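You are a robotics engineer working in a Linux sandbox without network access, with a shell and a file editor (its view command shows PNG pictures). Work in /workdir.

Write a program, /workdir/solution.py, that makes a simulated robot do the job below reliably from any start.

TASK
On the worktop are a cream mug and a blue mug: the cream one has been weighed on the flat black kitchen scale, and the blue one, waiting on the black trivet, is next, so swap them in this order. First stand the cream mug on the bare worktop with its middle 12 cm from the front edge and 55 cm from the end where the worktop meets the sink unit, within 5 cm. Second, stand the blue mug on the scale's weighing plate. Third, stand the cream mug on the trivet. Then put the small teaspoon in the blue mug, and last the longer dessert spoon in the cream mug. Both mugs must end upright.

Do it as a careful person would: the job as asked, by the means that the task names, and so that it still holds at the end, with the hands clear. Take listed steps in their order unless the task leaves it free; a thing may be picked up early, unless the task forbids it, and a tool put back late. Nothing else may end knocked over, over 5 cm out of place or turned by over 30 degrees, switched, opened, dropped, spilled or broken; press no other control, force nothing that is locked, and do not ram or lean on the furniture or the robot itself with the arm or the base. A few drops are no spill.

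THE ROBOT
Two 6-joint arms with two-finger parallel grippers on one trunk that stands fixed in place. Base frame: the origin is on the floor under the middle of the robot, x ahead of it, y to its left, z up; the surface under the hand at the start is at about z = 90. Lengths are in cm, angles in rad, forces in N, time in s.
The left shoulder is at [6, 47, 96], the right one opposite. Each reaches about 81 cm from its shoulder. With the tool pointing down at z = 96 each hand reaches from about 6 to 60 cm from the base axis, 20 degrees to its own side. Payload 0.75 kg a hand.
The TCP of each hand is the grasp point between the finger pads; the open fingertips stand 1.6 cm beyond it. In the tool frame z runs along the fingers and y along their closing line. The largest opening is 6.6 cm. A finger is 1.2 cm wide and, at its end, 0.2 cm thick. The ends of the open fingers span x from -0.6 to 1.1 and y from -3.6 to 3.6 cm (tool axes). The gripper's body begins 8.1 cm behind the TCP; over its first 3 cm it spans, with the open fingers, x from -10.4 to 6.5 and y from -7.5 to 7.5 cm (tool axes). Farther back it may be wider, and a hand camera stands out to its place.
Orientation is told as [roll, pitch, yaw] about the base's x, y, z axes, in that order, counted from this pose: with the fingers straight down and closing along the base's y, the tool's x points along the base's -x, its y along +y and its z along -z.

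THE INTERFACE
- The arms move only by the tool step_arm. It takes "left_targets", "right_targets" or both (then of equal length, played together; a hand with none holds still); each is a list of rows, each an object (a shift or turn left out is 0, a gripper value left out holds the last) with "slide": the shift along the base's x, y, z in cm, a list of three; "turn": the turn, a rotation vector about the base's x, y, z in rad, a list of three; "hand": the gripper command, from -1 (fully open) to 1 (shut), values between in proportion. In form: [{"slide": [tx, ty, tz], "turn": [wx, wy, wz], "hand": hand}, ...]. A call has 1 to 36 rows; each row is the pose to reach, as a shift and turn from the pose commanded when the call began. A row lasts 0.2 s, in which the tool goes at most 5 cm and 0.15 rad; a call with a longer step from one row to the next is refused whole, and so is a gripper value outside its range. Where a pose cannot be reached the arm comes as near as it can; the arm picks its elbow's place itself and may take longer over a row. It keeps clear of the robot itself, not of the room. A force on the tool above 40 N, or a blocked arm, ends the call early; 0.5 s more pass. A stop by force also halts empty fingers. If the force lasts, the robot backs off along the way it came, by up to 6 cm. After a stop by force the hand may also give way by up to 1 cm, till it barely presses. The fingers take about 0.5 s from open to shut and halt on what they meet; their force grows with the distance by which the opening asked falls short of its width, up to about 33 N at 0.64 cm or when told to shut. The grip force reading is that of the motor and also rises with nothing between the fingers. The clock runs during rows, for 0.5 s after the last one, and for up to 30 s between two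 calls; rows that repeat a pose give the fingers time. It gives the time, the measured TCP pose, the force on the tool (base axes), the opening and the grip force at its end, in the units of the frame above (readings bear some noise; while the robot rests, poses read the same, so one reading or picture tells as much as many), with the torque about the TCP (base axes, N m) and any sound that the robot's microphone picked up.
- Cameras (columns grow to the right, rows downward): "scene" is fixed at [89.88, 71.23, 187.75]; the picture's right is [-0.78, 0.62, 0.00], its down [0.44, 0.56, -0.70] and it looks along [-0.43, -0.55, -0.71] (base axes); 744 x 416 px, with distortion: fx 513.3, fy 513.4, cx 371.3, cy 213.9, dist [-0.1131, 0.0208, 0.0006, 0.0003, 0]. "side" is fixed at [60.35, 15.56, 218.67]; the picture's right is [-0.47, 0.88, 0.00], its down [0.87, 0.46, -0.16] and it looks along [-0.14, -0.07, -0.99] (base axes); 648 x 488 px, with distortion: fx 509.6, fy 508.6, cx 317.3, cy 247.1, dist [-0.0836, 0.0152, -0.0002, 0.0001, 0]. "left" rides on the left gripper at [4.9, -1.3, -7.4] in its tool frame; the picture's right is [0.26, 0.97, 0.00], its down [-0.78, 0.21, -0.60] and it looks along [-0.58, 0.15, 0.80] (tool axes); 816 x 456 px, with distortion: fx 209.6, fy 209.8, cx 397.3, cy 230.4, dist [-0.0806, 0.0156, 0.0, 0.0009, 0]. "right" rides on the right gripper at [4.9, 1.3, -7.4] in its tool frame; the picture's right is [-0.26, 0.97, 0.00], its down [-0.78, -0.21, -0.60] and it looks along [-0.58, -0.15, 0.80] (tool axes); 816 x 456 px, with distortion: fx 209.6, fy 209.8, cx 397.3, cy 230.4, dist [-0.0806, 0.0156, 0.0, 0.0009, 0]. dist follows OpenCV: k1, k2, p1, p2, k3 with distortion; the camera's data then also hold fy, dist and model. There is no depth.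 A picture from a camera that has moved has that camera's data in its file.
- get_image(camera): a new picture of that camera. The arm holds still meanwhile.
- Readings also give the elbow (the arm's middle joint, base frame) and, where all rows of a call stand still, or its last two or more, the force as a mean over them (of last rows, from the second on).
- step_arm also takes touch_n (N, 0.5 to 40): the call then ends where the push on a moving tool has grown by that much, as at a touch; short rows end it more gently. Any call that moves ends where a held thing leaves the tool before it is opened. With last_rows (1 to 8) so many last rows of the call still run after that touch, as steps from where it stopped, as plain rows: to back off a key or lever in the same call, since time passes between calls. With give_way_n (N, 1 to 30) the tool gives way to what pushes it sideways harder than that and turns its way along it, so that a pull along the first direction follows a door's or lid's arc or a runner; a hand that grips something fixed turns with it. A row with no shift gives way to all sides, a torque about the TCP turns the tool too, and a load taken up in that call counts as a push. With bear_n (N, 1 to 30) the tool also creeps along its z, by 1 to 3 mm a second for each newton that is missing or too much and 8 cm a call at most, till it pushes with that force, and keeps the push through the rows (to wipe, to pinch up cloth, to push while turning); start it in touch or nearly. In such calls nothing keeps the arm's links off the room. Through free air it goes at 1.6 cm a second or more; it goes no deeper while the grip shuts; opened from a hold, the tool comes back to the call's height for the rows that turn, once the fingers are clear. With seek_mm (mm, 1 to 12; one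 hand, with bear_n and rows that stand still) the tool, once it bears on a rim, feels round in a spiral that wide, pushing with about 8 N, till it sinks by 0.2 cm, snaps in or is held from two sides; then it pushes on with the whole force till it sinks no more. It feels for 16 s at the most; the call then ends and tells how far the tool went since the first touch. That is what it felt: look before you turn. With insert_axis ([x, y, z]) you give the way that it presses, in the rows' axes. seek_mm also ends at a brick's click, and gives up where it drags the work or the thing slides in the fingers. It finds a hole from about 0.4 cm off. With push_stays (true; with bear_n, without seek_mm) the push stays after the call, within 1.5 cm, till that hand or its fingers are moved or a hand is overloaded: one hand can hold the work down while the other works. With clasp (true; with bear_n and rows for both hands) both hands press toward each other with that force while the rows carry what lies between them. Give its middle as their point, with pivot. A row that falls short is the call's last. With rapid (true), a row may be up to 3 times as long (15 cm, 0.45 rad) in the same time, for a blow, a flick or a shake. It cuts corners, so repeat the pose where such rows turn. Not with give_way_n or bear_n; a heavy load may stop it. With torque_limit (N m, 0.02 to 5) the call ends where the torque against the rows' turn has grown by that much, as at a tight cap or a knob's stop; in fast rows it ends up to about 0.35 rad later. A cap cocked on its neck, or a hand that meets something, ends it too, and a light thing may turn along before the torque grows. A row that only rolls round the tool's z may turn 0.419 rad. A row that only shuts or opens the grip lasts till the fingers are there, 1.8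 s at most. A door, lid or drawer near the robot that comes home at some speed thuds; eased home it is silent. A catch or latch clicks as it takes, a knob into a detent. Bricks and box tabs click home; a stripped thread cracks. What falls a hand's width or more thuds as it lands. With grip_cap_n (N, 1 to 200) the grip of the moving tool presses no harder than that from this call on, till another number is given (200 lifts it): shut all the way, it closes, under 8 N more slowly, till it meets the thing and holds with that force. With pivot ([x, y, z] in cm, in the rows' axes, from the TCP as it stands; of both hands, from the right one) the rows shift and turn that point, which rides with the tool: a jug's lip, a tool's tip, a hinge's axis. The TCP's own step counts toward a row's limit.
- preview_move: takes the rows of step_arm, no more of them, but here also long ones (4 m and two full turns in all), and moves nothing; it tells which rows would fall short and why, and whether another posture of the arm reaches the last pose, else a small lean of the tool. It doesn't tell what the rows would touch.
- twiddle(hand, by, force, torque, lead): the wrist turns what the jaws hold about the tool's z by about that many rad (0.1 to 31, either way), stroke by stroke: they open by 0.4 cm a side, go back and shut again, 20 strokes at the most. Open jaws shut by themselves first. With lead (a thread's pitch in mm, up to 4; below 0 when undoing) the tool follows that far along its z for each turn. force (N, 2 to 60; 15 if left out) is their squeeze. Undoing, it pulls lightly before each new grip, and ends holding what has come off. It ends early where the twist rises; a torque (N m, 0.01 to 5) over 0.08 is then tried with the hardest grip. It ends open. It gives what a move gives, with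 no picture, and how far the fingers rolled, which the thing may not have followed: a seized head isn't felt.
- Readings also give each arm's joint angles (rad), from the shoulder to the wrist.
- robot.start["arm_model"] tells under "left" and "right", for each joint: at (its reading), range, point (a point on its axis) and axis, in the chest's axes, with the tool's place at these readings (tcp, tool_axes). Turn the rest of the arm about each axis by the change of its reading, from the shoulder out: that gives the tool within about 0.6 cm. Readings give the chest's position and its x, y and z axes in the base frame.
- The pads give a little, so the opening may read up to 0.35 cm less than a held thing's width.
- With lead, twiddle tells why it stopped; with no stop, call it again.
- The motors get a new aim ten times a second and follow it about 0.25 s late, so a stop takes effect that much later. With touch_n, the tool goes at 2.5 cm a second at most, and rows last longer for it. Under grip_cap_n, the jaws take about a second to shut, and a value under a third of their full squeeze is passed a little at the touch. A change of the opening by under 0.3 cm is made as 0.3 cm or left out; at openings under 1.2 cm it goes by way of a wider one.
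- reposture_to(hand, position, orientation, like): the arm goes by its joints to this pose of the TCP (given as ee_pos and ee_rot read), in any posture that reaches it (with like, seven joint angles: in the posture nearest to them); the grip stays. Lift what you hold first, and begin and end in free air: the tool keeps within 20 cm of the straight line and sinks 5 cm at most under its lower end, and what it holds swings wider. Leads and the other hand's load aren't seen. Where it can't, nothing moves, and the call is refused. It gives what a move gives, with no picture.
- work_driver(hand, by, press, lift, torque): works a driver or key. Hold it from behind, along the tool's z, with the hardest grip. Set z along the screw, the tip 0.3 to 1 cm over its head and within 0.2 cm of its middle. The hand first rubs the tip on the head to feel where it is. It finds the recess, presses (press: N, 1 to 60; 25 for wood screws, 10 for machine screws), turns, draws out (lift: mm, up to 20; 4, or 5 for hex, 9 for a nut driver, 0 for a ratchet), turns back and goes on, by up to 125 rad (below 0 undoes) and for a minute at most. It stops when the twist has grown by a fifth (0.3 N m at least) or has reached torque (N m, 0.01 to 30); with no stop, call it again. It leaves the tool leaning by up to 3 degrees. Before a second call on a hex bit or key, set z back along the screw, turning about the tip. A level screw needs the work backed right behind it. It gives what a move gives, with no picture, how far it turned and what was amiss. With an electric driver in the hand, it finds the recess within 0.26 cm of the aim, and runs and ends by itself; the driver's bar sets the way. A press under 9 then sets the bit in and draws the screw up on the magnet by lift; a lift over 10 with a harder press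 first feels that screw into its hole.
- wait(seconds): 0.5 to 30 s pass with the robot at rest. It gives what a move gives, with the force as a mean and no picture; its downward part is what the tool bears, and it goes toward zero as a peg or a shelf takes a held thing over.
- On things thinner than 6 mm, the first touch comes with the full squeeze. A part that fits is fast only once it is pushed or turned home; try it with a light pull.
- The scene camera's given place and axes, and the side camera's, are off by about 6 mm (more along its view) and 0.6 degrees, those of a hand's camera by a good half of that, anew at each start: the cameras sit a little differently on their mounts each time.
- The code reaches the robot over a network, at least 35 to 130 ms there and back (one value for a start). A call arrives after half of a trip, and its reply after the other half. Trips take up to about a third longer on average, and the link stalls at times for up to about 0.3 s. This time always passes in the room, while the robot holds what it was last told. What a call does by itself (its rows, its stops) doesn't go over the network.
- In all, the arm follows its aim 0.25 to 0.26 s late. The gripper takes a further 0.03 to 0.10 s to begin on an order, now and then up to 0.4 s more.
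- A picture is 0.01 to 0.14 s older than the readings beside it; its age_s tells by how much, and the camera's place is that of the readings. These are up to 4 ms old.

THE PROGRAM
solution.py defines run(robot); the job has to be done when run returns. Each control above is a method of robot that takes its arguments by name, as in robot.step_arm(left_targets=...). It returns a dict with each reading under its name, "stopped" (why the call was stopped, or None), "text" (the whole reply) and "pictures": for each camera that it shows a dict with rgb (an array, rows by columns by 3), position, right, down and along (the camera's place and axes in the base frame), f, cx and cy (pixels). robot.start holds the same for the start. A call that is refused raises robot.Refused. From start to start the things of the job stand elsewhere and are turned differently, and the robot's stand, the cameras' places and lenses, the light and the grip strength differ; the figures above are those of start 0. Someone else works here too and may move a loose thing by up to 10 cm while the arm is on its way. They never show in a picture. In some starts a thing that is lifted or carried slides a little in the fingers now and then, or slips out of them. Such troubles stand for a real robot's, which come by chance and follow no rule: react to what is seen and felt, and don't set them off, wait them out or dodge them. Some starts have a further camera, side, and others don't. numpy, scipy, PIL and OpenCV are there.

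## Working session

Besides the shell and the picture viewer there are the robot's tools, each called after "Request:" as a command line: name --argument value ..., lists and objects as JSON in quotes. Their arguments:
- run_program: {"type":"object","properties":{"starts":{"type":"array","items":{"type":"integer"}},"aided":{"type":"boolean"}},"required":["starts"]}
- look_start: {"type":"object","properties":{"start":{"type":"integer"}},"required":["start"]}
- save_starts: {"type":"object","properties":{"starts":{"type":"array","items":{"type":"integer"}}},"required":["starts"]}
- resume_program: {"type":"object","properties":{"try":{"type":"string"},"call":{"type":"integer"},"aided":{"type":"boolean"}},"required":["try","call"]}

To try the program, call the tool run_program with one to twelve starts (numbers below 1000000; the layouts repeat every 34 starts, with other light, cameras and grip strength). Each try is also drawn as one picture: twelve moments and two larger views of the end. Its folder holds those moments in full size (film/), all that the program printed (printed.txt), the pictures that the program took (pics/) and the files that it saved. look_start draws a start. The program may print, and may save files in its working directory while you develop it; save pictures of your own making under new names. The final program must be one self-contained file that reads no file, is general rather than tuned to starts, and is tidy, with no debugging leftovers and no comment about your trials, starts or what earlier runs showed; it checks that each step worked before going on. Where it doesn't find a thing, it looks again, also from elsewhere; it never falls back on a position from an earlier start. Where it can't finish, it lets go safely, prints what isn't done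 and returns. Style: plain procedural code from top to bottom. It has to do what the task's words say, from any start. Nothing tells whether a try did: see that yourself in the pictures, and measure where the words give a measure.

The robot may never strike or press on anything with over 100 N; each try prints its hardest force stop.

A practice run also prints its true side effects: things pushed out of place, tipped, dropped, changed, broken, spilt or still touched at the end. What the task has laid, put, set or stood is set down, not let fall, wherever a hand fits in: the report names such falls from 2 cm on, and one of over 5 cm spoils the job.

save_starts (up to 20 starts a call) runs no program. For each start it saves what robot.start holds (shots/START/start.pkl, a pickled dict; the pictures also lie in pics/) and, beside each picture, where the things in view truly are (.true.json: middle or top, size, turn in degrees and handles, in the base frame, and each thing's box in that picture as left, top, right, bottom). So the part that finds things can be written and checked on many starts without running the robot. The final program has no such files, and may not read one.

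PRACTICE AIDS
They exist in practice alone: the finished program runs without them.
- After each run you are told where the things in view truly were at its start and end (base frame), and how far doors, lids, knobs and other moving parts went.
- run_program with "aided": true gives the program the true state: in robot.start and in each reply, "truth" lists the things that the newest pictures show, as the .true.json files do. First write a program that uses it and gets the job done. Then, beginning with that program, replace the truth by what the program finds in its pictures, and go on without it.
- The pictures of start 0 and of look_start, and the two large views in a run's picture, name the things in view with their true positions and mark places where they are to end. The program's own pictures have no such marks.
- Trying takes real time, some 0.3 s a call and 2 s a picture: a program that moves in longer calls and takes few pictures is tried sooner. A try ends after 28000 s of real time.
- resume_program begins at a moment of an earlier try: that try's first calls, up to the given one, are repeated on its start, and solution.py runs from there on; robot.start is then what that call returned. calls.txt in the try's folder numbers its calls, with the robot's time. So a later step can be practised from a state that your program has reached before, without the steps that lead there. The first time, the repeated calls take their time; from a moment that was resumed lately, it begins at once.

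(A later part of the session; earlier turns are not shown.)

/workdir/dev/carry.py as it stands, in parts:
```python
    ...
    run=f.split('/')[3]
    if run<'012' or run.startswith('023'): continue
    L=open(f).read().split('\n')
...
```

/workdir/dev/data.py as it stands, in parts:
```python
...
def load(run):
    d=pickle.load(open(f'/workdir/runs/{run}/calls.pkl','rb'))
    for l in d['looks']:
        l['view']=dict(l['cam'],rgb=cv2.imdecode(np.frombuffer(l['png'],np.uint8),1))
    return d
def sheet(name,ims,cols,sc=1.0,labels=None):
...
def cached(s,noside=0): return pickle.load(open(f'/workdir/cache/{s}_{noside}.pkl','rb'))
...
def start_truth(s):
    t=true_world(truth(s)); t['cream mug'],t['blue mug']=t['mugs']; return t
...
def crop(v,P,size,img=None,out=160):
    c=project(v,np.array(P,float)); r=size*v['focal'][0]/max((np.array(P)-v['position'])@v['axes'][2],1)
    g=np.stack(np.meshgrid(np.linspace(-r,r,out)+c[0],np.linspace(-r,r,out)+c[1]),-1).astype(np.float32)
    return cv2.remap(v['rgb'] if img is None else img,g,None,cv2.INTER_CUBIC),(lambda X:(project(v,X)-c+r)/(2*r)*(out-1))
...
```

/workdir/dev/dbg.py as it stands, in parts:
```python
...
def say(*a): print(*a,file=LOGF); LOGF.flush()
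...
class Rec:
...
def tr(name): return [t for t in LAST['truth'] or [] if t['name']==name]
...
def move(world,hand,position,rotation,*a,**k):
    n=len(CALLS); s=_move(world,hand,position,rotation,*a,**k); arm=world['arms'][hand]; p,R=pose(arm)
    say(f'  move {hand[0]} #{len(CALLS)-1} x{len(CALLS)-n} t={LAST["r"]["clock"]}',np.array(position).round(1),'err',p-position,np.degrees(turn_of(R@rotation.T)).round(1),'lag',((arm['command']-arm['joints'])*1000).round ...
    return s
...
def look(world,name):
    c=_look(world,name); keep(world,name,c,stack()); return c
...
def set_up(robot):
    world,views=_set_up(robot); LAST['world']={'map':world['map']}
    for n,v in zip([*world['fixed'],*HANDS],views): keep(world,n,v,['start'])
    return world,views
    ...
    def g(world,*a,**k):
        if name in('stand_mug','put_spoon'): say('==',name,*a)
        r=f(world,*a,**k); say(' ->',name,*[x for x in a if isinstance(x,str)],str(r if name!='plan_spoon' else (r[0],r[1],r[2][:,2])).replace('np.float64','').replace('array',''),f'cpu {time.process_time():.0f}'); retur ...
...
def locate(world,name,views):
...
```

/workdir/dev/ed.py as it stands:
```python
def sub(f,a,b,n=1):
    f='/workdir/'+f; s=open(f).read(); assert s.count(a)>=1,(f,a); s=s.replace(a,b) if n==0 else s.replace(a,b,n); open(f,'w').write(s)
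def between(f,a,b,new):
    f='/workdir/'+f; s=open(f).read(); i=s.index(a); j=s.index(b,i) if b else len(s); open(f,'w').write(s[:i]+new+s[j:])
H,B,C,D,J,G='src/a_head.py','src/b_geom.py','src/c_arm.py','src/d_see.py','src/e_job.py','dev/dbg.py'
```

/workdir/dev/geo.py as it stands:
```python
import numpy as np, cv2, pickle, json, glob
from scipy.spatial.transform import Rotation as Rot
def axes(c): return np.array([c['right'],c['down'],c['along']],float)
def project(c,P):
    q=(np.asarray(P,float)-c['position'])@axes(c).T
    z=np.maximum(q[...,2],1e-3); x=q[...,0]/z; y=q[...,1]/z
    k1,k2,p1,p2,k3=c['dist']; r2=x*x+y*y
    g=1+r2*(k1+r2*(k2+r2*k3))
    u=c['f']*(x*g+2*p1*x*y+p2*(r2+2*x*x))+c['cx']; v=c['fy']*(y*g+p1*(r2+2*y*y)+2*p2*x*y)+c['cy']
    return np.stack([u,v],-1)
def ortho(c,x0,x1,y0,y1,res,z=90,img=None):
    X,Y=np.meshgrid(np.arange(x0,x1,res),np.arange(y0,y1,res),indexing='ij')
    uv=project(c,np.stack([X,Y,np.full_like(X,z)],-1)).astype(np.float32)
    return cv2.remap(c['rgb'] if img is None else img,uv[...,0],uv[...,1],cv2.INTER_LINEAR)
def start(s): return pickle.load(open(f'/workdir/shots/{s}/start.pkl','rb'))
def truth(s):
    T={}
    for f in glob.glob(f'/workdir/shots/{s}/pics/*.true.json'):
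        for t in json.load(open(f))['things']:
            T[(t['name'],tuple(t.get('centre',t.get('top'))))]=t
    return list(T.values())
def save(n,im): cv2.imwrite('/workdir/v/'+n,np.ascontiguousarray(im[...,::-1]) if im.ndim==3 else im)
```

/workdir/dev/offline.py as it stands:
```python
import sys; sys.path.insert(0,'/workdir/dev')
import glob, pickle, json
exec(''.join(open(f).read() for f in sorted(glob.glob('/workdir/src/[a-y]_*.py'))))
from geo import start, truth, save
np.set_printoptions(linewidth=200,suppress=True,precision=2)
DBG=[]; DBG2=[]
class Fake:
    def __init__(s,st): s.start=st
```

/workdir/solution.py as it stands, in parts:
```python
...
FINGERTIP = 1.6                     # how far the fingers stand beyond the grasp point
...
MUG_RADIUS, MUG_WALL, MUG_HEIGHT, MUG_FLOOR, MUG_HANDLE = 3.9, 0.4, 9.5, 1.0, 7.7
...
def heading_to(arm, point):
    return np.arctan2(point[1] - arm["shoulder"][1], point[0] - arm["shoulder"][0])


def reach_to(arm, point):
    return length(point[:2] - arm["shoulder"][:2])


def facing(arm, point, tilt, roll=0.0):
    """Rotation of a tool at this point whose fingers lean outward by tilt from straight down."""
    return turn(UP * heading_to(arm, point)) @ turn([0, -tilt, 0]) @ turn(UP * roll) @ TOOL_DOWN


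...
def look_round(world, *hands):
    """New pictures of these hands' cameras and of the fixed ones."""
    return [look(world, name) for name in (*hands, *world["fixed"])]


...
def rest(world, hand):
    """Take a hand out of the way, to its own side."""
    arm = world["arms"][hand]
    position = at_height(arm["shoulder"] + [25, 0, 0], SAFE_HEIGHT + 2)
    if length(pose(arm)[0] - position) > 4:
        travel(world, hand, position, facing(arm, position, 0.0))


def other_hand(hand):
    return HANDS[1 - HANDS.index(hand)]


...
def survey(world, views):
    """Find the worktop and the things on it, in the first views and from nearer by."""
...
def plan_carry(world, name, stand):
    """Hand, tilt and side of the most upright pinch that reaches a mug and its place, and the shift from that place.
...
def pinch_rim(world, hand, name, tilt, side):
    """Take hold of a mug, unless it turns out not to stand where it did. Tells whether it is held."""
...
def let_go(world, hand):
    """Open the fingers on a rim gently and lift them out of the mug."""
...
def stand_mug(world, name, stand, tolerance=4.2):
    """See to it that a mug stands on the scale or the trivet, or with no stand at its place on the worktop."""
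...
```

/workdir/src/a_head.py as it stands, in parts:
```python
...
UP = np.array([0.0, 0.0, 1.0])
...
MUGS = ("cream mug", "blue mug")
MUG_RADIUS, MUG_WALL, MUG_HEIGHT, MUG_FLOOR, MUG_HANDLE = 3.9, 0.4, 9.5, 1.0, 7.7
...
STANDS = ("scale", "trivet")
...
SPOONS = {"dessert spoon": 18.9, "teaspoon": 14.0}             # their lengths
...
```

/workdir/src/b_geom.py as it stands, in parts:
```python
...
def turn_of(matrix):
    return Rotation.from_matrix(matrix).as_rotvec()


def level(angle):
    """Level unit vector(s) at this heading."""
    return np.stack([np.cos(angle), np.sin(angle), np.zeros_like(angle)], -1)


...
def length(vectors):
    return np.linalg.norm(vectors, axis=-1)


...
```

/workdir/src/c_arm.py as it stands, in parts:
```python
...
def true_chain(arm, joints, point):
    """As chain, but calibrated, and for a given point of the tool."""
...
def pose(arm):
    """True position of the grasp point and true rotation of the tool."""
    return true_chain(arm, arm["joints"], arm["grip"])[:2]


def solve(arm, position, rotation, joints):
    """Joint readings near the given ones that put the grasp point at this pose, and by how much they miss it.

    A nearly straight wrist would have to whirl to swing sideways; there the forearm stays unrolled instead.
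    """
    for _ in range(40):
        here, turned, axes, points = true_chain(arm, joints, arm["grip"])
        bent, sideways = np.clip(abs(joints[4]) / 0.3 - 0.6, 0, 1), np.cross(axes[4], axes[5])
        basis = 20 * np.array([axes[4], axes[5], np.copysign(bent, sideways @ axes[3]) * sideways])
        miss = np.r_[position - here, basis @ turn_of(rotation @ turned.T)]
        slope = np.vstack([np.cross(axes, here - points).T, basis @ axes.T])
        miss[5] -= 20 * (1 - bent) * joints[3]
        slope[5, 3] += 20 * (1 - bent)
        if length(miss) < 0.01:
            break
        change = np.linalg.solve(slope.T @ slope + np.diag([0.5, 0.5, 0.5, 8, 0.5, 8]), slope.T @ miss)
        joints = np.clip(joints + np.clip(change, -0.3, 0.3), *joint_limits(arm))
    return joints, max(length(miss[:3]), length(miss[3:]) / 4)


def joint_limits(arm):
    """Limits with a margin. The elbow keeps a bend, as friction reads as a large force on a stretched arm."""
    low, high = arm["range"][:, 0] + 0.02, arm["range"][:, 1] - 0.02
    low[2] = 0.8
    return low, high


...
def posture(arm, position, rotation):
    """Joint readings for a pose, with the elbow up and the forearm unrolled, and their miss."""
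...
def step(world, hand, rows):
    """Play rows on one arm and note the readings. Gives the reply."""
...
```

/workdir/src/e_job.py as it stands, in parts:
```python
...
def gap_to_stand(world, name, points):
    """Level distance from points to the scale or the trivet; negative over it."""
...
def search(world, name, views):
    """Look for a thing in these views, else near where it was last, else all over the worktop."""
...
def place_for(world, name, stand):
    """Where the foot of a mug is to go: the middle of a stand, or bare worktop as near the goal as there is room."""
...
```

```bash
cd /workdir; grep -n "#10[0-9] \|#11[0-9] \| 10[0-9] \| 11[0-9] \|shut\|ease" runs/026_start156/log.txt | sed -n 1,200p | awk -F: '$1>135 && $1<190' | cut -c1-220; cd dev; python - <<'E'
import pickle
d=pickle.load(open('/workdir/runs/026_start156/calls.pkl','rb'))
for i in range(106,112):
    n,k,r=d['calls'][i]
    print(i,n,{a:(len(b),[ (x.get('slide') and [round(v,1) for v in x['slide']], x.get('hand')) for x in b]) for a,b in k.items()} if n=='step_arm' else k)
    print('   ',r['text'][:300].replace('\n',' | '))
    print('   ',[(t['centre'],t.get('tilt'),t['yaw']) for t in r.get('truth') or [] if t['name']=='mug'])
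E
```

```text
150:  move r #103 x4 t=166.9 [ 33.2  11.8 101.7] err [-0.04  0.02 -0.07] [-0.1  0.1 -0. ] lag [  1. -56.   9.  -3.  -6.   3.] w 6.61 F [13.1, 27.8, 5.2]
151:  view r #104 True dp [ 0.03 -0.03 -0.04] dr [-0.  -0.1 -0.1] grip [0.27 0.18 0.58]
152: loc #104 cream mug ok r [ 0.89  0.63 -0.08] at [36.3 10.2 90. ] -95 err [-0.2 -0.1  0. ] 6 0.1s
153:  move r #106 x1 t=170.0 [33.1 11.7 98.7] err [ 0.05  0.05 -0.1 ] [-0.1 -0.1  0.2] lag [  1. -59.  13.   2. -15.   0.] w 3.19 F [13.1, 26.8, 3.6]
154:  shut 0.64 22.7 F [12.0, 23.7, 1.7]
157:      T 108 mug (36.9, 10.3, 93.6) -117.0 77
158:   STOP 108 stopped in row 5 (right hand): the held thing left the tool; the commanded pose is now the measured one
159:  move r #108 x1 t=173.2 [ 33.1  11.7 102.9] err [0.07 0.11 0.39] [ 0.4 -0.2 -0.2] lag [0. 0. 0. 0. 0. 0.] w 0.0 F [-4.2, -8.3, -5.0]
160:  ease [0.1  0.14 1.21] F [1.4, 1.3, -6.5]
161:  move r #111 x1 t=178.0 [ 33.2  11.8 106.8] err [-0.87 -1.94 -3.99] [-5.5  2.7 -0.3] lag [ -0. -54.  -1.   0. -13.   7.] w 3.19 F [-0.2, -0.6, -6.4]
162:  move r #113 x1 t=180.4 [ 31.5   8.2 109.3] err [-0.15  0.17  0.24] [0.4 0.  0.6] lag [  0. -52.   8.   2. -13.  -3.] w 6.61 F [12.1, 26.2, 10.2]
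163:  view r #114 True dp [-0.04  0.01  0.01] dr [-0.   0.2  0.1] grip [0.27 0.18 0.58]
164: loc #116 scale ok rff [0.74] at [54.7 10.1 91.8] -0 err [-0.1 -0.1  0. ] -0 0.1s
165: loc #116 trivet ok rff [0.73] at [55.  -7.8 91.8] 1 err [-0. -0.  0.] 0 0.1s
166: loc #116 cream mug MISS rff [ 0.38  0.46 -0.  ] best [36.99  9.   90.  ] 0.2s
167:  move r #117 x1 t=182.9 [ 30.5   6.6 114. ] err [ 0.05 -0.09 -0.77] [-1.   0.3 -0.1] lag [  1. -53.  -5.   6.  -6.   5.] w 6.61 F [1.9, 2.7, -6.3]
168:  move r #118 x1 t=188.3 [ 31. -47. 116.] err [-0.   -0.07 -0.16] [-0.5 -0.2  0.1] lag [ -7. -28.  -1.   7.   4.  -3.] w 6.61 F [11.6, 1.5, 9.2]
169:  move l #119 x1 t=191.6 [ 26.8  21.8 114. ] err [ 0.36  0.04 -0.19] [ 0.3  0.  -0. ] lag [ 11. -15.   4.  -4.  -9.   5.] w 6.61 F [0.0, 2.2, 3.9]
106 step_arm {'right_targets': (4, [([0.1, 0.1, -0.6], None), ([-0.0, 0.1, -2.1], None), ([0.0, 0.2, -2.9], None), ([0.0, 0.2, -2.9], None)])}
    clock: 170.0 | left_ee_pos: [30.82, 47.06, 115.71] | left_ee_rot: [0.002, 0.031, -0.038] | left_ft_force: [4.1, -1.4, 1.5] | left_torque: [-0.02, -0.1, 0.06] | left_width: 6.61 | left_grasp_force: 0.1 | left_joint angles: [0.0, -0.297, 0.0, 1.555, -0.003, 1.916, -0.04] | left_elbow: [2.89, 46.99, 126.41] | right_ee_p
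    [([36.1, 8.5, 94.7], 0, -101.0), ([56.9, 9.3, 96.5], 0, -32.0)]
107 step_arm {'right_targets': (1, [(None, 1.0)])}
    clock: 171.0 | left_ee_pos: [30.82, 47.07, 115.71] | left_ee_rot: [0.002, 0.031, -0.038] | left_ft_force: [4.5, 0.4, 2.4] | left_mean force: [4.29, -0.66, 1.43] | left_torque: [0.04, -0.11, 0.1] | left_width: 6.61 | left_grasp_force: 0.1 | left_joint angles: [0.0, -0.297, 0.0, 1.555, -0.003, 1.916, -0.04] | left_elbo
    [([36.2, 8.5, 94.8], 0, -100.0), ([56.9, 9.3, 96.5], 0, -32.0)]
108 step_arm {'right_targets': (5, [([0.1, 0.2, 1.5], None), ([0.0, 0.1, 3.0], None), ([-0.0, -0.0, 4.7], None), ([0.2, 0.3, 2.5], None), ([0.2, 0.3, 2.5], None)])}
    clock: 173.2 | left_ee_pos: [30.81, 47.07, 115.73] | left_ee_rot: [0.002, 0.031, -0.038] | left_ft_force: [-0.1, -1.8, -0.6] | left_torque: [0.06, -0.31, 0.02] | left_width: 6.61 | left_grasp_force: 0.0 | left_joint angles: [0.0, -0.297, 0.0, 1.555, -0.003, 1.916, -0.04] | left_elbow: [2.89, 46.99, 126.41] | right_ee
    [([36.9, 10.3, 93.6], 77, -117.0), ([56.9, 9.3, 96.5], 0, -32.0)]
109 step_arm {'right_targets': (1, [([-0.0, -0.2, 3.7], None)])}
    clock: 174.0 | left_ee_pos: [30.8, 47.07, 115.72] | left_ee_rot: [0.002, 0.031, -0.038] | left_ft_force: [-1.2, -0.9, -0.9] | left_torque: [0.01, -0.29, -0.03] | left_width: 6.61 | left_grasp_force: 0.0 | left_joint angles: [0.0, -0.297, 0.0, 1.555, -0.003, 1.916, -0.04] | left_elbow: [2.89, 46.99, 126.41] | right_ee
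    [([36.9, 10.3, 93.6], 77, -117.0), ([56.9, 9.3, 96.5], 0, -32.0)]
110 step_arm {'right_targets': (4, [(None, 0.606060606060606), (None, 0.4545454545454545), (None, 0.2727272727272727), (None, 0.030303030303030165)])}
    clock: 175.6 | left_ee_pos: [30.8, 47.07, 115.72] | left_ee_rot: [0.002, 0.031, -0.038] | left_ft_force: [-0.7, -0.7, 0.0] | left_mean force: [-0.46, -0.23, -1.09] | left_torque: [0.02, -0.24, 0.02] | left_width: 6.61 | left_grasp_force: 0.0 | left_joint angles: [0.0, -0.297, 0.0, 1.555, -0.003, 1.918, -0.04] | left_
    [([36.9, 10.3, 93.6], 77, -117.0), ([56.9, 9.3, 96.5], 0, -32.0)]
111 step_arm {'right_targets': (9, [([-0.2, -0.4, -2.6], None), ([-0.5, -0.9, -5.2], None), ([-1.1, -2.0, -7.1], None), ([-1.6, -3.2, -8.9], None), ([-2.3, -4.4, -10.5], None), ([-1.8, -3.4, -7.9], None), ([-1.3, -2.5, -5.2], None), ([-1.0, -1.8, -2.2], None), ([-1.0, -1.8, -2.2], None)])}
    clock: 178.0 | left_ee_pos: [30.79, 47.08, 115.72] | left_ee_rot: [0.002, 0.033, -0.038] | left_ft_force: [-0.5, -0.8, -0.9] | left_torque: [-0.01, -0.26, 0.0] | left_width: 6.61 | left_grasp_force: 0.1 | left_joint angles: [0.0, -0.297, 0.0, 1.555, -0.003, 1.918, -0.04] | left_elbow: [2.89, 46.99, 126.41] | right_ee
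    [([36.9, 10.3, 93.6], 77, -117.0), ([56.9, 9.3, 96.5], 0, -32.0)]
```

```bash
cd /workdir/dev; sed -i "s/if run<'012' or/if run<'014' or/" carry.py; python - <<'E'
import re,glob,numpy as np
n=0
for f in sorted(glob.glob('/workdir/runs/0*/log.txt')):
    run=f.split('/')[3]
    if run<'012' or run.startswith('023'): continue
    L=open(f).read().split('\n'); step=None; leg=0
    for i,l in enumerate(L):
        if l.startswith('=='): step=l[3:]
        if l.startswith(' -> pinch_rim') and 'True' in l: leg=0; n+=1
        if l.startswith('  move'): leg+=1
        if 'left the tool' in l and 'stand_mug' in (step or ''):
            pl=[x for x in L[:i] if 'plan_carry' in x][-1]; tilt=np.degrees(float(re.search(r"', \(?([0-9.]+)",pl)[1]))
            T=[x.split(None,3)[3] for x in L[i-2:i] if re.match(r'\s+T \d+ mug',x)]
            print(run,step[10:],'leg',leg,'tilt %.0f'%tilt,re.search(r'row \d+|after',l)[0],T)
print(n)
E
```

```text
012_start33 cream mug None leg 3 tilt 25 row 5 ['(32.1, -9.9, 94.8) -72.0 1', '(31.2, -16.8, 93.1) -63.0 89']
013_start16 cream mug trivet leg 1 tilt 25 row 1 ['(27.9, 8.2, 94.7) -96.0 0']
014_start32 blue mug scale leg 0 tilt 31 row 6 ['(37.8, -4.9, 94.7) -58.0 0']
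015_start111 blue mug scale leg 0 tilt 52 row 3 ['(51.6, -8.5, 96.5) -80.0 0']
026_start145 blue mug scale leg 1 tilt 52 row 6 ['(54.5, -7.7, 96.5) -93.0 0']
026_start153 blue mug scale leg 1 tilt 46 row 9 ['(47.8, 4.2, 96.5) -84.0 0']
026_start153 cream mug trivet leg 2 tilt 19 row 8 ['(37.9, -9.4, 93.8) -120.0 72']
026_start156 cream mug trivet leg 0 tilt 37 row 5 ['(36.9, 10.3, 93.6) -117.0 77']
315
```

```bash
cd /workdir; for r in 026_start156 026_start153 012_start33; do echo $r; grep " T .* mug" runs/$r/log.txt | tail -n 4; done; cd dev; python - <<'E'
from data import *
ims=[]
for run in('026_start156','026_start153'):
    d=load(run)
    L=[l for l in d['looks'] if any(t['name']=='mug' and t['tilt']>50 for t in l['truth'] or [])]
    print(run,len(L),[t for t in L[-1]['truth'] if t['name']=='mug' and t['tilt']>50])
    for l in L[:8]:
        t=[t for t in l['truth'] if t['name']=='mug' and t['tilt']>50][0]
        ims.append(crop(l['view'],t['centre'],11,out=230)[0])
sheet('a.png',ims,4)
E
```

```text
026_start156
      T 79 mug (56.8, 9.1, 99.0) -32.0 3
      T 83 mug (56.8, 9.3, 96.7) -32.0 2
      T 85 mug (56.9, 9.3, 96.5) -32.0 0
      T 108 mug (36.9, 10.3, 93.6) -117.0 77
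026_start153
      T 64 mug (32.1, 4.0, 94.9) -95.0 3
      T 65 mug (29.9, 5.3, 95.3) -109.0 23
      T 66 mug (35.4, -6.3, 95.4) -122.0 24
      T 67 mug (37.9, -9.4, 93.8) -120.0 72
012_start33
      T 18 mug (32.4, -10.3, 97.5) -68.0 6
      T 19 mug (32.3, -9.8, 94.8) -68.0 2
      T 20 mug (32.1, -9.9, 94.8) -72.0 1
      T 21 mug (31.2, -16.8, 93.1) -63.0 89
026_start156 78 [{'name': 'mug', 'centre': [36.9, 10.3, 93.6], 'size': [11.6, 7.8, 9.5], 'yaw': -117.0, 'tilt': 77, 'foot_top_z': [86.1, 101.0], 'handles': [[35.5, 5.9, 90.7]]}]
026_start153 78 [{'name': 'mug', 'centre': [37.9, -9.4, 93.8], 'size': [11.6, 7.8, 9.5], 'yaw': -120.0, 'tilt': 72, 'foot_top_z': [85.9, 101.7], 'handles': [[36.3, -13.6, 90.8]]}]
```

View /workdir/v/a.png

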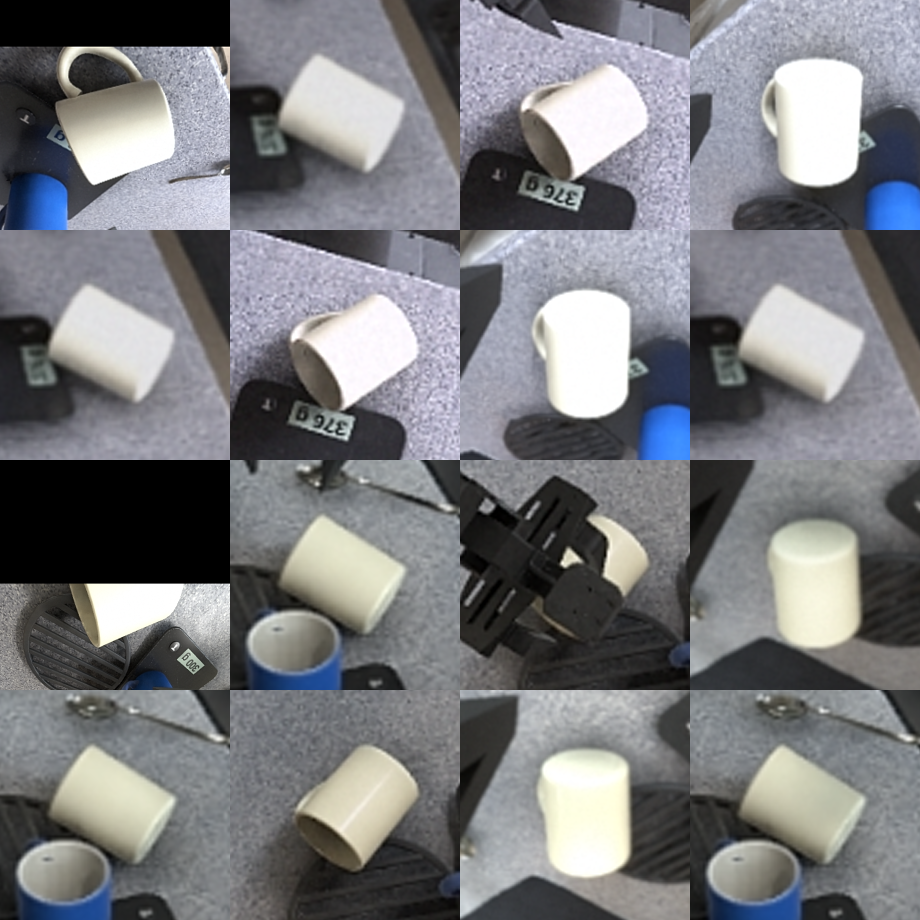

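```bash
cd /workdir/dev; cat offline.py | head -30; cat t_plan.py
```

```text
import sys; sys.path.insert(0,'/workdir/dev')
import glob, pickle, json
exec(''.join(open(f).read() for f in sorted(glob.glob('/workdir/src/[a-y]_*.py'))))
from geo import start, truth, save
np.set_printoptions(linewidth=200,suppress=True,precision=2)
DBG=[]; DBG2=[]
class Fake:
    def __init__(s,st): s.start=st
from data import *
import sys
from multiprocessing import Pool
def one(s):
    rng=np.random.default_rng(s); w,V=cached(s); T=start_truth(s); out=[]
    for anyyaw in (0,1):
      for k in range(8):
        name=list(SPOONS)[k%2]; mug=MUGS[k%2]; L=SPOONS[name]
        th={n:dict(T[n]) for n in STANDS}; th['blue mug']=dict(at=T['scale']['at']+np.r_[rng.uniform(-2,2,2),0],yaw=T['blue mug']['yaw']); th['cream mug']=dict(at=T['trivet']['at']+np.r_[rng.uniform(-2,2,2),0],yaw=T['cream mug']['yaw'])
        w['things']=th; w['edge'],w['end']=T['edge'],T['end']
        while 1:
            mid0=T[name]['at']+L/2*level(T[name]['yaw'])
            mid=mid0+rng.uniform(3,10)*level(rng.uniform(0,6.28))
            if anyyaw: mid=mid0+rng.uniform(0,0.8)*(at_height(th[mug]['at'],TOP)-mid0)+rng.uniform(0,6)*level(rng.uniform(0,6.28))
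            yaw=T[name]['yaw']+(rng.uniform(-3.14,3.14) if anyyaw else rng.normal(0,0.3))
            sp=dict(at=mid-L/2*level(yaw),yaw=yaw); P=sp['at']+np.outer(np.linspace(0,L,20),level(yaw)); half=np.where(np.arange(20)<6,0.1*L,0.5)
            if P[:,0].min()>T['edge'] and min((gap_to_stand(w,n,P)-half).min() for n in STANDS)>0.3: break
        th[name]=sp; g=sp['at']+SPOON_GRIP*level(yaw); gap=min(gap_to_stand(w,n,g) for n in STANDS)
        try: h,p,R=plan_spoon(w,name,mug); ok=1
        except Trouble: ok=0
        out.append([s,anyyaw,k%2,ok,mid[0]-T['edge'],mid[1],np.degrees(wrap(yaw)),gap,T['edge']])
    return out
if __name__=='__main__':
    with Pool(2) as p: R=np.array(sum(p.map(one,range(34)),[]))
    for a in (0,1):
        X=R[R[:,1]==a]; print(a,'fail',(X[:,3]==0).mean(),'gap<2.3',(X[:,7]<2.3).mean()); print(X[X[:,3]==0][:14])
```

```bash
cd /workdir/dev; cat > t_low.py <<'E'
from data import *
for s in range(34):
    w,V=cached(s); T=start_truth(s); w['edge'],w['end']=T['edge'],T['end']; w['things']={n:dict(T[n]) for n in (*STANDS,*MUGS,*SPOONS)}
    P=place_for(w,'cream mug',None); th=w['things']
    def gaps(p):
        sp=min(length((p-(th[n]['at']+k*L*level(th[n]['yaw'])))[:2])-L*(0.1 if k<0.35 else 0.035) for n,L in SPOONS.items() for k in np.linspace(.1,1,10))
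        return sp-MUG_RADIUS,min(gap_to_stand(w,n,p) for n in STANDS)-MUG_RADIUS
    out=[]
    for n in STANDS:
        G=th[n]['at']; g=np.array([gaps(p) for p in np.linspace(P,G,30)]); d=length((G-P)[:2])
        out.append('%s d %.0f spoon min %.1f free %.0f cm'%(n,d,g[:,0].min(),d*np.argmax(g.min(1)<1.0)/29))
    print(s,P[:2].round(),'gaps %.1f %.1f'%gaps(P),*out)
E
python t_low.py
```

```text
0 [31.  6.] gaps 12.5 1.8 scale d 19 spoon min 10.3 free 1 cm trivet d 23 spoon min 12.0 free 2 cm
1 [31.  6.] gaps 6.7 1.8 scale d 19 spoon min 6.7 free 1 cm trivet d 25 spoon min 6.4 free 2 cm
2 [ 39. -14.] gaps 15.1 2.9 scale d 22 spoon min 15.1 free 2 cm trivet d 17 spoon min 14.0 free 3 cm
3 [39. -9.] gaps 8.3 2.2 scale d 21 spoon min 8.3 free 1 cm trivet d 17 spoon min 6.6 free 3 cm
4 [34. -4.] gaps 12.3 3.0 scale d 22 spoon min 12.3 free 2 cm trivet d 17 spoon min 12.1 free 3 cm
5 [38. -0.] gaps 17.4 1.7 scale d 21 spoon min 15.8 free 1 cm trivet d 18 spoon min 14.5 free 4 cm
6 [ 31. -14.] gaps 10.7 1.8 scale d 19 spoon min 10.7 free 1 cm trivet d 22 spoon min 4.6 free 2 cm
7 [36. -9.] gaps 9.8 1.8 scale d 19 spoon min 9.8 free 1 cm trivet d 24 spoon min 9.8 free 2 cm
8 [41. -9.] gaps 20.2 1.8 scale d 19 spoon min 20.2 free 1 cm trivet d 23 spoon min 14.1 free 2 cm
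9 [34. -4.] gaps 12.9 2.8 scale d 22 spoon min 12.5 free 2 cm trivet d 17 spoon min 12.9 free 3 cm
10 [31.  6.] gaps 10.4 1.8 scale d 19 spoon min 10.4 free 1 cm trivet d 25 spoon min 8.6 free 2 cm
11 [31.  6.] gaps 9.7 1.8 scale d 19 spoon min 9.7 free 1 cm trivet d 23 spoon min 4.9 free 2 cm
12 [41. -9.] gaps 6.1 1.8 scale d 19 spoon min 6.1 free 1 cm trivet d 24 spoon min 4.9 free 2 cm
13 [ 31. -14.] gaps 4.2 1.8 scale d 19 spoon min 4.2 free 1 cm trivet d 23 spoon min 2.9 free 2 cm
14 [31.  6.] gaps 6.2 1.8 scale d 19 spoon min 6.2 free 1 cm trivet d 26 spoon min 6.2 free 2 cm
15 [36. 11.] gaps 10.5 1.8 scale d 19 spoon min 6.7 free 1 cm trivet d 26 spoon min 10.5 free 2 cm
16 [31.  6.] gaps 14.4 1.8 scale d 19 spoon min 13.5 free 1 cm trivet d 23 spoon min 14.4 free 2 cm
17 [31.  6.] gaps 15.5 1.8 scale d 19 spoon min 15.1 free 1 cm trivet d 24 spoon min 15.5 free 2 cm
18 [31.  6.] gaps 10.0 1.8 scale d 19 spoon min 10.0 free 1 cm trivet d 23 spoon min 10.0 free 2 cm
19 [34. -5.] gaps 7.8 1.9 scale d 21 spoon min 7.8 free 1 cm trivet d 17 spoon min 7.2 free 3 cm
20 [36. 11.] gaps 12.8 1.8 scale d 19 spoon min 12.0 free 1 cm trivet d 26 spoon min 12.8 free 2 cm
21 [ 33. -10.] gaps 19.6 1.9 scale d 21 spoon min 15.7 free 1 cm trivet d 17 spoon min 15.4 free 4 cm
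22 [36. -4.] gaps 16.2 1.8 scale d 19 spoon min 16.2 free 1 cm trivet d 25 spoon min 16.2 free 2 cm
23 [34. -4.] gaps 15.3 2.3 scale d 21 spoon min 15.3 free 1 cm trivet d 17 spoon min 15.3 free 3 cm
24 [38. -5.] gaps 11.2 1.9 scale d 21 spoon min 11.2 free 1 cm trivet d 17 spoon min 11.2 free 4 cm
25 [33. -5.] gaps 3.6 1.7 scale d 21 spoon min 1.5 free 1 cm trivet d 18 spoon min 2.9 free 4 cm
26 [31.  6.] gaps 9.8 1.8 scale d 19 spoon min 9.8 free 1 cm trivet d 23 spoon min 9.8 free 2 cm
27 [31.  6.] gaps 8.8 1.8 scale d 19 spoon min 7.1 free 1 cm trivet d 26 spoon min 8.8 free 2 cm
28 [31. -4.] gaps 16.8 1.8 scale d 19 spoon min 16.8 free 1 cm trivet d 23 spoon min 13.4 free 2 cm
29 [31.  6.] gaps 12.9 1.8 scale d 19 spoon min 11.3 free 1 cm trivet d 26 spoon min 12.9 free 2 cm
30 [36. -9.] gaps 8.8 1.8 scale d 19 spoon min 7.1 free 1 cm trivet d 23 spoon min 8.8 free 2 cm
31 [31. -4.] gaps 5.1 1.8 scale d 19 spoon min 5.1 free 1 cm trivet d 25 spoon min 5.1 free 2 cm
32 [36. 11.] gaps 8.7 1.8 scale d 19 spoon min 8.7 free 1 cm trivet d 26 spoon min 8.7 free 2 cm
33 [31. -9.] gaps 13.9 1.8 scale d 19 spoon min 12.9 free 1 cm trivet d 24 spoon min 13.9 free 2 cm
```

```bash
cd /workdir/dev; python - <<'E'
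import re,glob,numpy as np,collections
C=collections.defaultdict(list)
for f in sorted(glob.glob('/workdir/runs/0*/log.txt')):
    run=f.split('/')[3]
    if run<'014' or run.startswith('023'): continue
    L=open(f).read().split('\n'); step=None
    for i,l in enumerate(L):
        if l.startswith('=='): step=l[13:]
        if l.startswith(' -> pinch_rim') and 'True' in l:
            pl=[x for x in L[:i] if 'plan_carry' in x][-1]; C[step].append(round(np.degrees(float(re.search(r"', \(?([0-9.]+)",pl)[1]))))
for k,v in C.items(): print(k,sorted(collections.Counter(v).items()))
E
python carry.py | tail -n 5; cd ..; ls runs/026_start156/pics | head -30
```

```text
cream mug None [(16, 6), (19, 26), (22, 8), (25, 8), (28, 8), (31, 8), (34, 3), (37, 2), (40, 7), (46, 5), (49, 2)]
blue mug scale [(22, 6), (25, 4), (28, 3), (31, 8), (34, 7), (37, 7), (40, 3), (43, 14), (46, 12), (49, 18), (52, 15), (55, 1)]
cream mug trivet [(16, 25), (19, 16), (22, 11), (25, 21), (31, 1), (37, 9)]
0 21 72 w0 [0.37  0.485 0.59 ] dw [-0.12 -0.06  0.    0.  ] tilt [2. 4. 8.]
21 30 69 w0 [0.42 0.59 0.7 ] dw [-0.12 -0.09  0.    0.  ] tilt [2. 5. 8.]
30 40 53 w0 [0.47 0.65 0.74] dw [-0.24 -0.18 -0.03  0.03] tilt [ 3.  7. 11.]
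40 47 30 w0 [0.52  0.625 0.78 ] dw [-0.22 -0.15 -0.03  0.  ] tilt [2. 6. 7.]
47 60 34 w0 [0.59 0.7  0.9 ] dw [-0.34 -0.27 -0.14  0.  ] tilt [ 5.  11.7 14. ]
000_left.json
000_left.png
000_right.json
000_right.png
000_scene.json
000_scene.png
000_side.json
000_side.png
003_left.json
003_left.png
005_right.json
005_right.png
009_right.json
009_right.png
013_left.json
013_left.png
014_scene.json
014_scene.png
015_side.json
015_side.png
020_left.json
020_left.png
024_left.json
024_left.png
039_left.json
039_left.png
040_scene.json
040_scene.png
041_side.json
041_side.png
```

```bash
cd /workdir; cp -r src src_bak5; cd dev; python - <<'E'
from ed import *
sub(C,'''    for _ in range(40):
        here, turned''','''    low, high = joint_limits(arm)
    for _ in range(40):
        here, turned''')
sub(C,'''        change = np.linalg.solve(slope.T @ slope + np.diag([0.5, 0.5, 0.5, 8, 0.5, 8]), slope.T @ miss)
        joints = np.clip(joints + np.clip(change, -0.3, 0.3), *joint_limits(arm))
''','''        stiffness = slope.T @ slope + np.diag([0.5, 0.5, 0.5, 8, 0.5, 8])
        at_limit = np.where(np.linalg.solve(stiffness, slope.T @ miss) < 0, joints <= low, joints >= high)
        change = np.linalg.solve(stiffness + np.diag(1e8 * at_limit), slope.T @ miss)
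        joints = np.clip(joints + np.clip(change, -0.3, 0.3), low, high)
''')
E
cat > t_ik.py <<'E'
from data import *
d=load('026_start156'); l=[l for l in d['looks'] if l['call']==104][0]; arm=l['arms']['right']
p,R=pose(arm); 
for dz in (0,2,4,5,6,8,12):
    j,m=posture(arm,p+dz*UP,R); q,Q=true_chain(arm,j,arm['grip'])[:2]; print(dz,j,round(m,2),q-p-dz*UP,np.degrees(turn_of(Q@R.T)))
E
python t_ik.py; time python t_plan.py | grep fail
```

```text
0 [1.12 0.65 0.85 0.06 0.99 0.08] 0.01 [-0.   -0.01 -0.  ] [ 0.01 -0.   -0.  ]
2 [1.12 0.65 0.8  0.06 1.04 0.09] 0.15 [-0.06 -0.13 -0.06] [ 0.4  -0.18 -0.01]
4 [1.12 0.62 0.8  0.06 1.05 0.09] 0.58 [-0.22 -0.47 -0.26] [ 1.52 -0.69 -0.05]
5 [1.12 0.6  0.8  0.06 1.05 0.09] 0.81 [-0.31 -0.65 -0.37] [ 2.1  -0.96 -0.07]
6 [1.12 0.59 0.8  0.06 1.05 0.09] 1.04 [-0.39 -0.83 -0.49] [ 2.7  -1.23 -0.09]
8 [1.12 0.56 0.8  0.05 1.06 0.09] 1.52 [-0.57 -1.2  -0.75] [ 3.96 -1.8  -0.12]
12 [1.12 0.51 0.8  0.05 1.06 0.09] 2.56 [-0.92 -1.95 -1.38] [ 6.66 -3.02 -0.2 ]
0 fail 0.0 gap<2.3 0.007352941176470588
1 fail 0.007352941176470588 gap<2.3 0.0625
real	0m5.817s
user	0m9.927s
sys	0m0.203s
```

```bash
cd /workdir; cat > dev/depth.py <<'E'
# practice only: how deep a pinch holds best
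DEPTH=[3.0]
def rim_pinch(arm, foot, tilt, side):
    depth = DEPTH[0]
    near, far = -(0.4+0.1*depth) / np.cos(tilt), depth * np.sin(tilt) + 0.5 * np.cos(tilt)
    offset = (np.sqrt((MUG_RADIUS - MUG_WALL) ** 2 - (far - near) ** 2 / 4) + MUG_RADIUS) / 2
    heading = heading_to(arm, foot) + side * np.arcsin(offset / reach_to(arm, foot))
    along = level(heading) * np.sin(tilt) - UP * np.cos(tilt)
    position = (foot + UP * MUG_HEIGHT + side * offset * level(heading + np.pi / 2)
                - (far + near) / 2 * level(heading) + (depth - FINGERTIP) * along)
    return position, facing(arm, position, tilt)
def mugtruth(at):
    t=min(tr('mug'),key=lambda t:length(np.array(t['centre'])[:2]-at[:2])); return t
def _run(robot):
    world,views=set_up(robot); survey(world,views); name='cream mug'
    stand_mug(world,name,None)
    hand,tilt0,side,shift=plan_carry(world,name,'trivet'); arm=world['arms'][hand]; rest(world,other_hand(hand))
    for tilt in (tilt0,tilt0+0.2):
      for depth in (3.0,3.8,4.6,5.4):
        DEPTH[0]=depth
        locate(world,name,look_round(world,hand)); at=world['things'][name]['at']
        if not pinch_rim(world,hand,name,tilt,side): say('EXP fail'); continue
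        at=world['things'][name]['at']; t0=mugtruth(at); w0=arm['opening']; p,R=pose(arm); arm['load']=1.0
        move(world,hand,p+4.2*UP,R,2.0); look_round(world,hand); t=mugtruth(at); dz=pose(arm)[0][2]-p[2]
        say('EXP tilt %.0f depth %.1f w %.2f -> %.2f tilt %d -> %d rise %.1f mug %.1f'%(np.degrees(tilt),depth,w0,arm['opening'],t0['tilt'],t['tilt'],dz,t['centre'][2]-t0['centre'][2]),'F',LAST['r'][hand+'_grasp_force'],np.array(t['centre'][:2])-t0['centre'][:2])
        move(world,hand,p-0.3*UP,R,1.0,free=False); let_go(world,hand); look(world,hand); t=mugtruth(at); say('EXP    after',np.array(t['centre'])-t0['centre'],t['tilt'],t['yaw']-t0['yaw'])
E
cat src/[a-y]_*.py dev/dbg.py dev/depth.py > solution.py
```

```text
(no output)
```

Request:
run_program --starts '[163,190]' --aided true

```text
start 163: the program ran to its end; ended at 208 s after 205 calls; force stops 0; side effects: none; picture: runs/027_start163/film.png
truly, at the start (base frame, cm): mug middle [49.8, 3.9, 96.5], turned -90.0 degrees; clear worktop end top [55.0, 24.0, 90.0], turned -90.0 degrees; mug middle [50.0, -14.1, 96.5], turned -90.0 degrees; kitchen scale pan top [49.8, 5.7, 91.8], turned -90.0 degrees; trivet top [50.0, -12.3, 91.8], turned -90.0 degrees; teaspoon middle [33.2, 20.0, 90.7], turned -19.0 degrees; spoon middle [32.1, -27.0, 90.9], turned 70.0 degrees; new carbon filter middle [63.0, -55.0, 90.3], its own corners [[45.1, -29.0, 90.4], [45.2, -81.2, 90.4], [80.9, -81.2, 90.4], [81.0, -28.9, 90.4]], 100% lying open; top drawer unit drawer middle [45.7, -57.7, 77.8], slid to 0.0 (shut 0.0, open 47.5); new grease filter middle [63.0, -55.0, 90.1], its own corners [[45.1, -29.0, 90.1], [45.2, -81.2, 90.1], [80.9, -81.2, 90.1], [80.9, -28.9, 90.1]], 100%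 lying open
truly, at the end (base frame, cm): mug middle [35.4, -2.0, 94.7], turned -31.0 degrees; clear worktop end top [55.0, 24.0, 90.0], turned -90.0 degrees; mug middle [50.0, -14.1, 96.5], turned -90.0 degrees; kitchen scale pan top [50.3, 5.8, 91.8], turned -88.0 degrees; trivet top [50.0, -12.3, 91.8], turned -90.0 degrees; teaspoon middle [33.2, 20.0, 90.7], turned -19.0 degrees; spoon middle [32.1, -27.0, 90.9], turned 70.0 degrees; kitchen scale tare button middle [40.1, 0.0, 91.9], slid to -0.0 (shut 0.0, open 0.2); kitchen scale middle [48.5, 5.8, 90.9], turned -88.0 degrees; trivet middle [50.0, -12.3, 90.9], turned -90.0 degrees; new carbon filter middle [63.0, -55.0, 90.3], its own corners [[45.1, -29.0, 90.4], [45.2, -81.2, 90.4], [80.9, -81.2, 90.4], [81.0, -28.9, 90.4]], 100% lying open; new grease filter middle [63.0, -55.0, 90.1], its own corners [[45.1, -29.0, 90.1], [45.2, -81.2, 90.1], [80.9, -81.2, 90.1], [80.9, -28.9, 90.1]], 100% lying open; top drawer unit drawer middle [45.7, -57.7, 77.8], slid to 0.0 (shut 0.0, open 47.5)
truly, parts that move: top drawer unit drawer slides from 0 (shut) to 475 (open) mm: 0 at the start, 0 to 0 on the way, 0 at the end; kitchen scale tare button slides from 0 (shut) to 2 (open) mm: -0 at the start, -0 to -0 on the way, -0 at the end

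start 190: the program ran to its end; ended at 229 s after 205 calls; force stops 0; side effects: none; picture: runs/027_start190/film.png
truly, at the start (base frame, cm): mug middle [54.8, 8.4, 96.5], turned -90.0 degrees; clear worktop end top [60.0, 29.0, 90.0], turned -90.0 degrees; mug middle [55.0, -9.6, 96.5], turned -90.0 degrees; kitchen scale pan top [54.8, 10.2, 91.8], turned -90.0 degrees; trivet top [55.0, -7.8, 91.8], turned -90.0 degrees; teaspoon middle [35.7, 29.8, 90.7], turned 156.0 degrees; spoon middle [33.7, -25.2, 90.9], turned 59.0 degrees; top drawer unit drawer middle [50.7, -52.7, 77.8], slid to 0.0 (shut 0.0, open 47.5)
truly, at the end (base frame, cm): mug middle [39.2, 2.9, 95.2], turned -71.0 degrees; clear worktop end top [60.0, 29.0, 90.0], turned -90.0 degrees; mug middle [55.0, -9.6, 96.5], turned -90.0 degrees; kitchen scale pan top [55.5, 10.2, 91.8], turned -87.0 degrees; trivet top [55.0, -7.8, 91.8], turned -90.0 degrees; teaspoon middle [35.7, 29.8, 90.7], turned 156.0 degrees; spoon middle [33.7, -25.2, 90.9], turned 59.0 degrees; kitchen scale tare button middle [45.4, 4.2, 91.9], slid to -0.0 (shut 0.0, open 0.2); kitchen scale middle [53.7, 10.2, 90.9], turned -87.0 degrees; trivet middle [55.0, -7.8, 90.9], turned -90.0 degrees; top drawer unit drawer middle [50.7, -52.7, 77.8], slid to 0.0 (shut 0.0, open 47.5); new carbon filter middle [68.0, -50.0, 90.3], its own corners [[50.1, -24.0, 90.4], [50.2, -76.2, 90.4], [85.9, -76.2, 90.4], [86.0, -23.9, 90.4]], 100% lying open; new grease filter middle [68.0, -50.0, 90.1], its own corners [[50.1, -24.0, 90.1], [50.2, -76.2, 90.1], [85.9, -76.2, 90.1], [85.9, -23.9, 90.1]], 100% lying open
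truly, parts that move: top drawer unit drawer slides from 0 (shut) to 475 (open) mm: 0 at the start, 0 to 0 on the way, 0 at the end; kitchen scale tare button slides from 0 (shut) to 2 (open) mm: -0 at the start, -0 to -0 on the way, -0 at the end
```

```bash
cd /workdir; grep -h "EXP\|STOP" runs/027*/log.txt
```

```text
EXP tilt 16 depth 3.0 w 0.51 -> 0.51 tilt 1 -> 2 rise 4.4 mug 4.3 F 32.6 [ 0.1 -0.1]
EXP    after [ 0.3  0.  -0.1] 0 -1.0
EXP tilt 16 depth 3.8 w 0.48 -> 0.48 tilt 4 -> 4 rise 4.3 mug 4.3 F 33.1 [0. 0.]
EXP    after [ 0.3 -0.1 -0.4] 0 2.0
EXP tilt 16 depth 4.6 w 0.58 -> 0.54 tilt 1 -> 2 rise 4.3 mug 4.2 F 32.7 [0. 0.]
EXP    after [ 0.1  0.  -0.1] 0 -2.0
EXP tilt 16 depth 5.4 w 0.74 -> 0.70 tilt 0 -> 2 rise 4.4 mug 4.5 F 32.8 [ 0.1 -0.1]
EXP    after [-0.5 -0.9  0.4] 10 -3.0
EXP tilt 27 depth 3.0 w 0.67 -> 0.67 tilt 5 -> 6 rise 4.9 mug 4.8 F 32.9 [0.3 0.1]
EXP    after [-0.3 -0.4 -0.1] 10 -2.0
EXP fail
EXP tilt 27 depth 4.6 w 0.35 -> 0.35 tilt 19 -> 20 rise 4.8 mug 4.9 F 32.9 [ 0.4 -0.1]
EXP    after [ 0.2 -0.5 -1.4] 0 2.0
EXP tilt 27 depth 5.4 w 1.22 -> 0.42 tilt 3 -> 14 rise 4.3 mug 4.6 F 32.8 [ 0.8 -1. ]
EXP    after [ 1.  -1.9 -0.2] 0 24.0
EXP tilt 16 depth 3.0 w 0.42 -> 0.42 tilt 0 -> 0 rise 4.3 mug 4.3 F 22.3 [0.  0.1]
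EXP    after [ 0.3  0.  -0.1] 0 0.0
EXP tilt 16 depth 3.8 w 0.51 -> 0.51 tilt 0 -> 2 rise 4.8 mug 4.8 F 22.4 [ 0.2 -0.3]
EXP    after [ 0.2 -0.1  0. ] 0 1.0
EXP tilt 16 depth 4.6 w 0.60 -> 0.60 tilt 1 -> 2 rise 4.6 mug 4.5 F 22.4 [0.1 0.3]
EXP    after [ 0.   0.1 -0.1] 0 -1.0
EXP tilt 16 depth 5.4 w 0.75 -> 0.72 tilt 1 -> 1 rise 4.5 mug 4.6 F 21.9 [ 0.1 -0.1]
EXP    after [ 0.4 -0.2 -0.1] 0 0.0
EXP tilt 27 depth 3.0 w 0.66 -> 0.66 tilt 0 -> 1 rise 4.7 mug 4.7 F 22.1 [ 0.1 -0.2]
EXP    after [ 0.3 -0.4 -0.1] 0 1.0
EXP tilt 27 depth 3.8 w 0.69 -> 0.69 tilt 1 -> 1 rise 4.5 mug 4.5 F 21.8 [-0.1  0.1]
EXP    after [-0.1 -0.4 -0.1] 0 -1.0
EXP tilt 27 depth 4.6 w 0.93 -> 0.60 tilt 1 -> 8 rise 4.9 mug 5.3 F 22.3 [ 0.7 -0.8]
EXP    after [-0.1 -1.2 -0.2] 0 -1.0
EXP tilt 27 depth 5.4 w 1.26 -> 0.57 tilt 2 -> 12 rise 4.4 mug 4.4 F 22.4 [ 1.1 -1. ]
EXP    after [ 1.2 -2.6  0.3] 10 19.0
```

```bash
cd /workdir/dev; python - <<'E'
import pickle
rows=pickle.load(open('/tmp/carry.pkl','rb'))
for r in rows:
    if r[0].startswith('27'): continue
    held=[s for s in r[6] if s[0]>0.1]
    if r[5] or (held and 0<min(s[1] for s in held[:-1] or held)<98.2): print(*r[:6],' '.join('%.2f/%.1f/%d'%s for s in r[6]))
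E
```

```text
14/13 c 22 32.8 0.45 0 0.45/98.9/0 0.42/97.7/8 0.40/94.9/3
14/18 c 19 23.0 0.51 0 0.51/98.0/5 0.41/97.2/5 0.39/94.8/0
14/22 b 37 28.5 0.67 0 0.67/99.3/3 0.67/98.1/2 0.67/96.6/3
14/31 c 31 29.1 0.58 0 0.56/99.7/3 0.48/97.1/11 0.48/94.9/5
14/32 b 31 33.0 0.61 1 0.00/94.7/0
15/111 b 52 33.2 0.73 1 0.00/96.5/0
15/111 c 25 33.3 0.49 0 0.49/99.7/6 0.38/97.6/3 0.38/96.7/5
16/115 b 22 32.4 0.57 0 0.55/99.1/2 0.53/97.3/2 0.50/96.6/0
22/256 c 19 25.2 0.53 0 0.50/97.6/5 0.50/96.7/4 0.47/94.8/0
22/276 b 52 27.5 0.85 0 0.59/99.1/14 0.59/98.0/14 0.58/97.0/15
24/133 b 31 29.8 0.66 0 0.56/98.3/7 0.53/97.5/6 0.53/96.8/6
24/134 c 31 25.7 0.52 0 0.34/96.7/4 0.35/96.6/5 0.35/94.9/3
24/137 c 22 33.0 0.5 0 0.50/99.3/2 0.42/97.5/5 0.42/94.8/1
24/137 b 43 33.7 0.56 0 1.13/96.7/29 0.34/96.7/6 0.34/96.6/0
25/143 b 34 32.9 0.68 0 0.51/98.5/5 0.46/97.3/3 0.46/96.6/1
26/145 b 52 22.1 0.89 1 0.84/98.6/5 0.00/96.5/0
26/145 b 52 22.2 0.84 0 0.53/98.9/13 0.53/98.1/12 0.50/96.8/13
26/153 b 46 28.2 0.57 1 0.57/99.2/1 0.00/96.5/0
26/153 c 19 28.0 0.53 1 0.42/95.3/23 0.40/95.4/24 0.00/93.8/72
26/156 c 37 22.7 0.64 1 0.00/93.6/77
26/157 b 40 24.9 0.59 0 0.93/96.7/28 0.49/96.7/11 0.47/96.6/0
```

```bash
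cd /workdir/dev; python - <<'E'
import re,glob,numpy as np
R=[]
for f in sorted(glob.glob('/workdir/runs/0*/log.txt')):
    run=f.split('/')[3]
    if run<'014' or run[:3] in('023','027'): continue
    L=open(f).read().split('\n'); at={}
    for l in L:
        m=re.match(r' loc #\d+ (cream mug|blue mug|scale|trivet) ok .* at \[ *([-\d.]+) +([-\d.]+)',l)
        if m: at[m[1]]=np.array([float(m[2]),float(m[3])])
        m=re.match(r' -> stand_mug (\w+ mug) (scale|trivet)',l)
        if m and not (run,m[2]) in [(r[0],r[1]) for r in R]: R.append((run,m[2],*(at[m[1]]-at[m[2]])))
for s in('scale','trivet'):
    X=sorted([r for r in R if r[1]==s],key=lambda r:-max(abs(r[2]),abs(r[3])))
    print(s,len(X),[(r[0][1:].replace('_start','/'),round(float(r[2]),1),round(float(r[3]),1)) for r in X[:14]], np.percentile([max(abs(r[2]),abs(r[3])) for r in X],[50,75]))
E
```

```text
scale 83 [('26/153', -2.3, -3.3), ('24/139', -2.2, -1.8), ('15/102', 2.0, -0.4), ('14/26', -1.5, -1.9), ('22/256', -1.9, -1.9), ('26/152', -1.5, -1.9), ('25/147', -1.6, -1.8), ('22/121', -1.7, -1.8), ('25/140', -1.4, -1.8), ('15/106', -1.7, -1.7), ('26/160', -1.7, -1.0), ('22/252', -1.6, -1.7), ('14/18', -1.7, -0.9), ('15/105', -1.7, -1.4)] [1.1  1.55]
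trivet 81 [('24/134', 0.7, 2.4), ('26/162', 0.7, 1.4), ('24/265', 1.1, 1.2), ('16/119', 0.9, 1.2), ('16/116', 0.6, 1.2), ('16/111', 1.2, 0.2), ('15/111', 1.1, 0.6), ('16/108', 1.1, 0.6), ('16/114', 1.0, 1.1), ('22/226', 1.1, 0.9), ('16/113', 0.7, 1.1), ('22/265', 1.1, 1.1), ('14/11', 1.0, 0.7), ('14/18', 0.7, 1.0)] [0.6 0.9]
```

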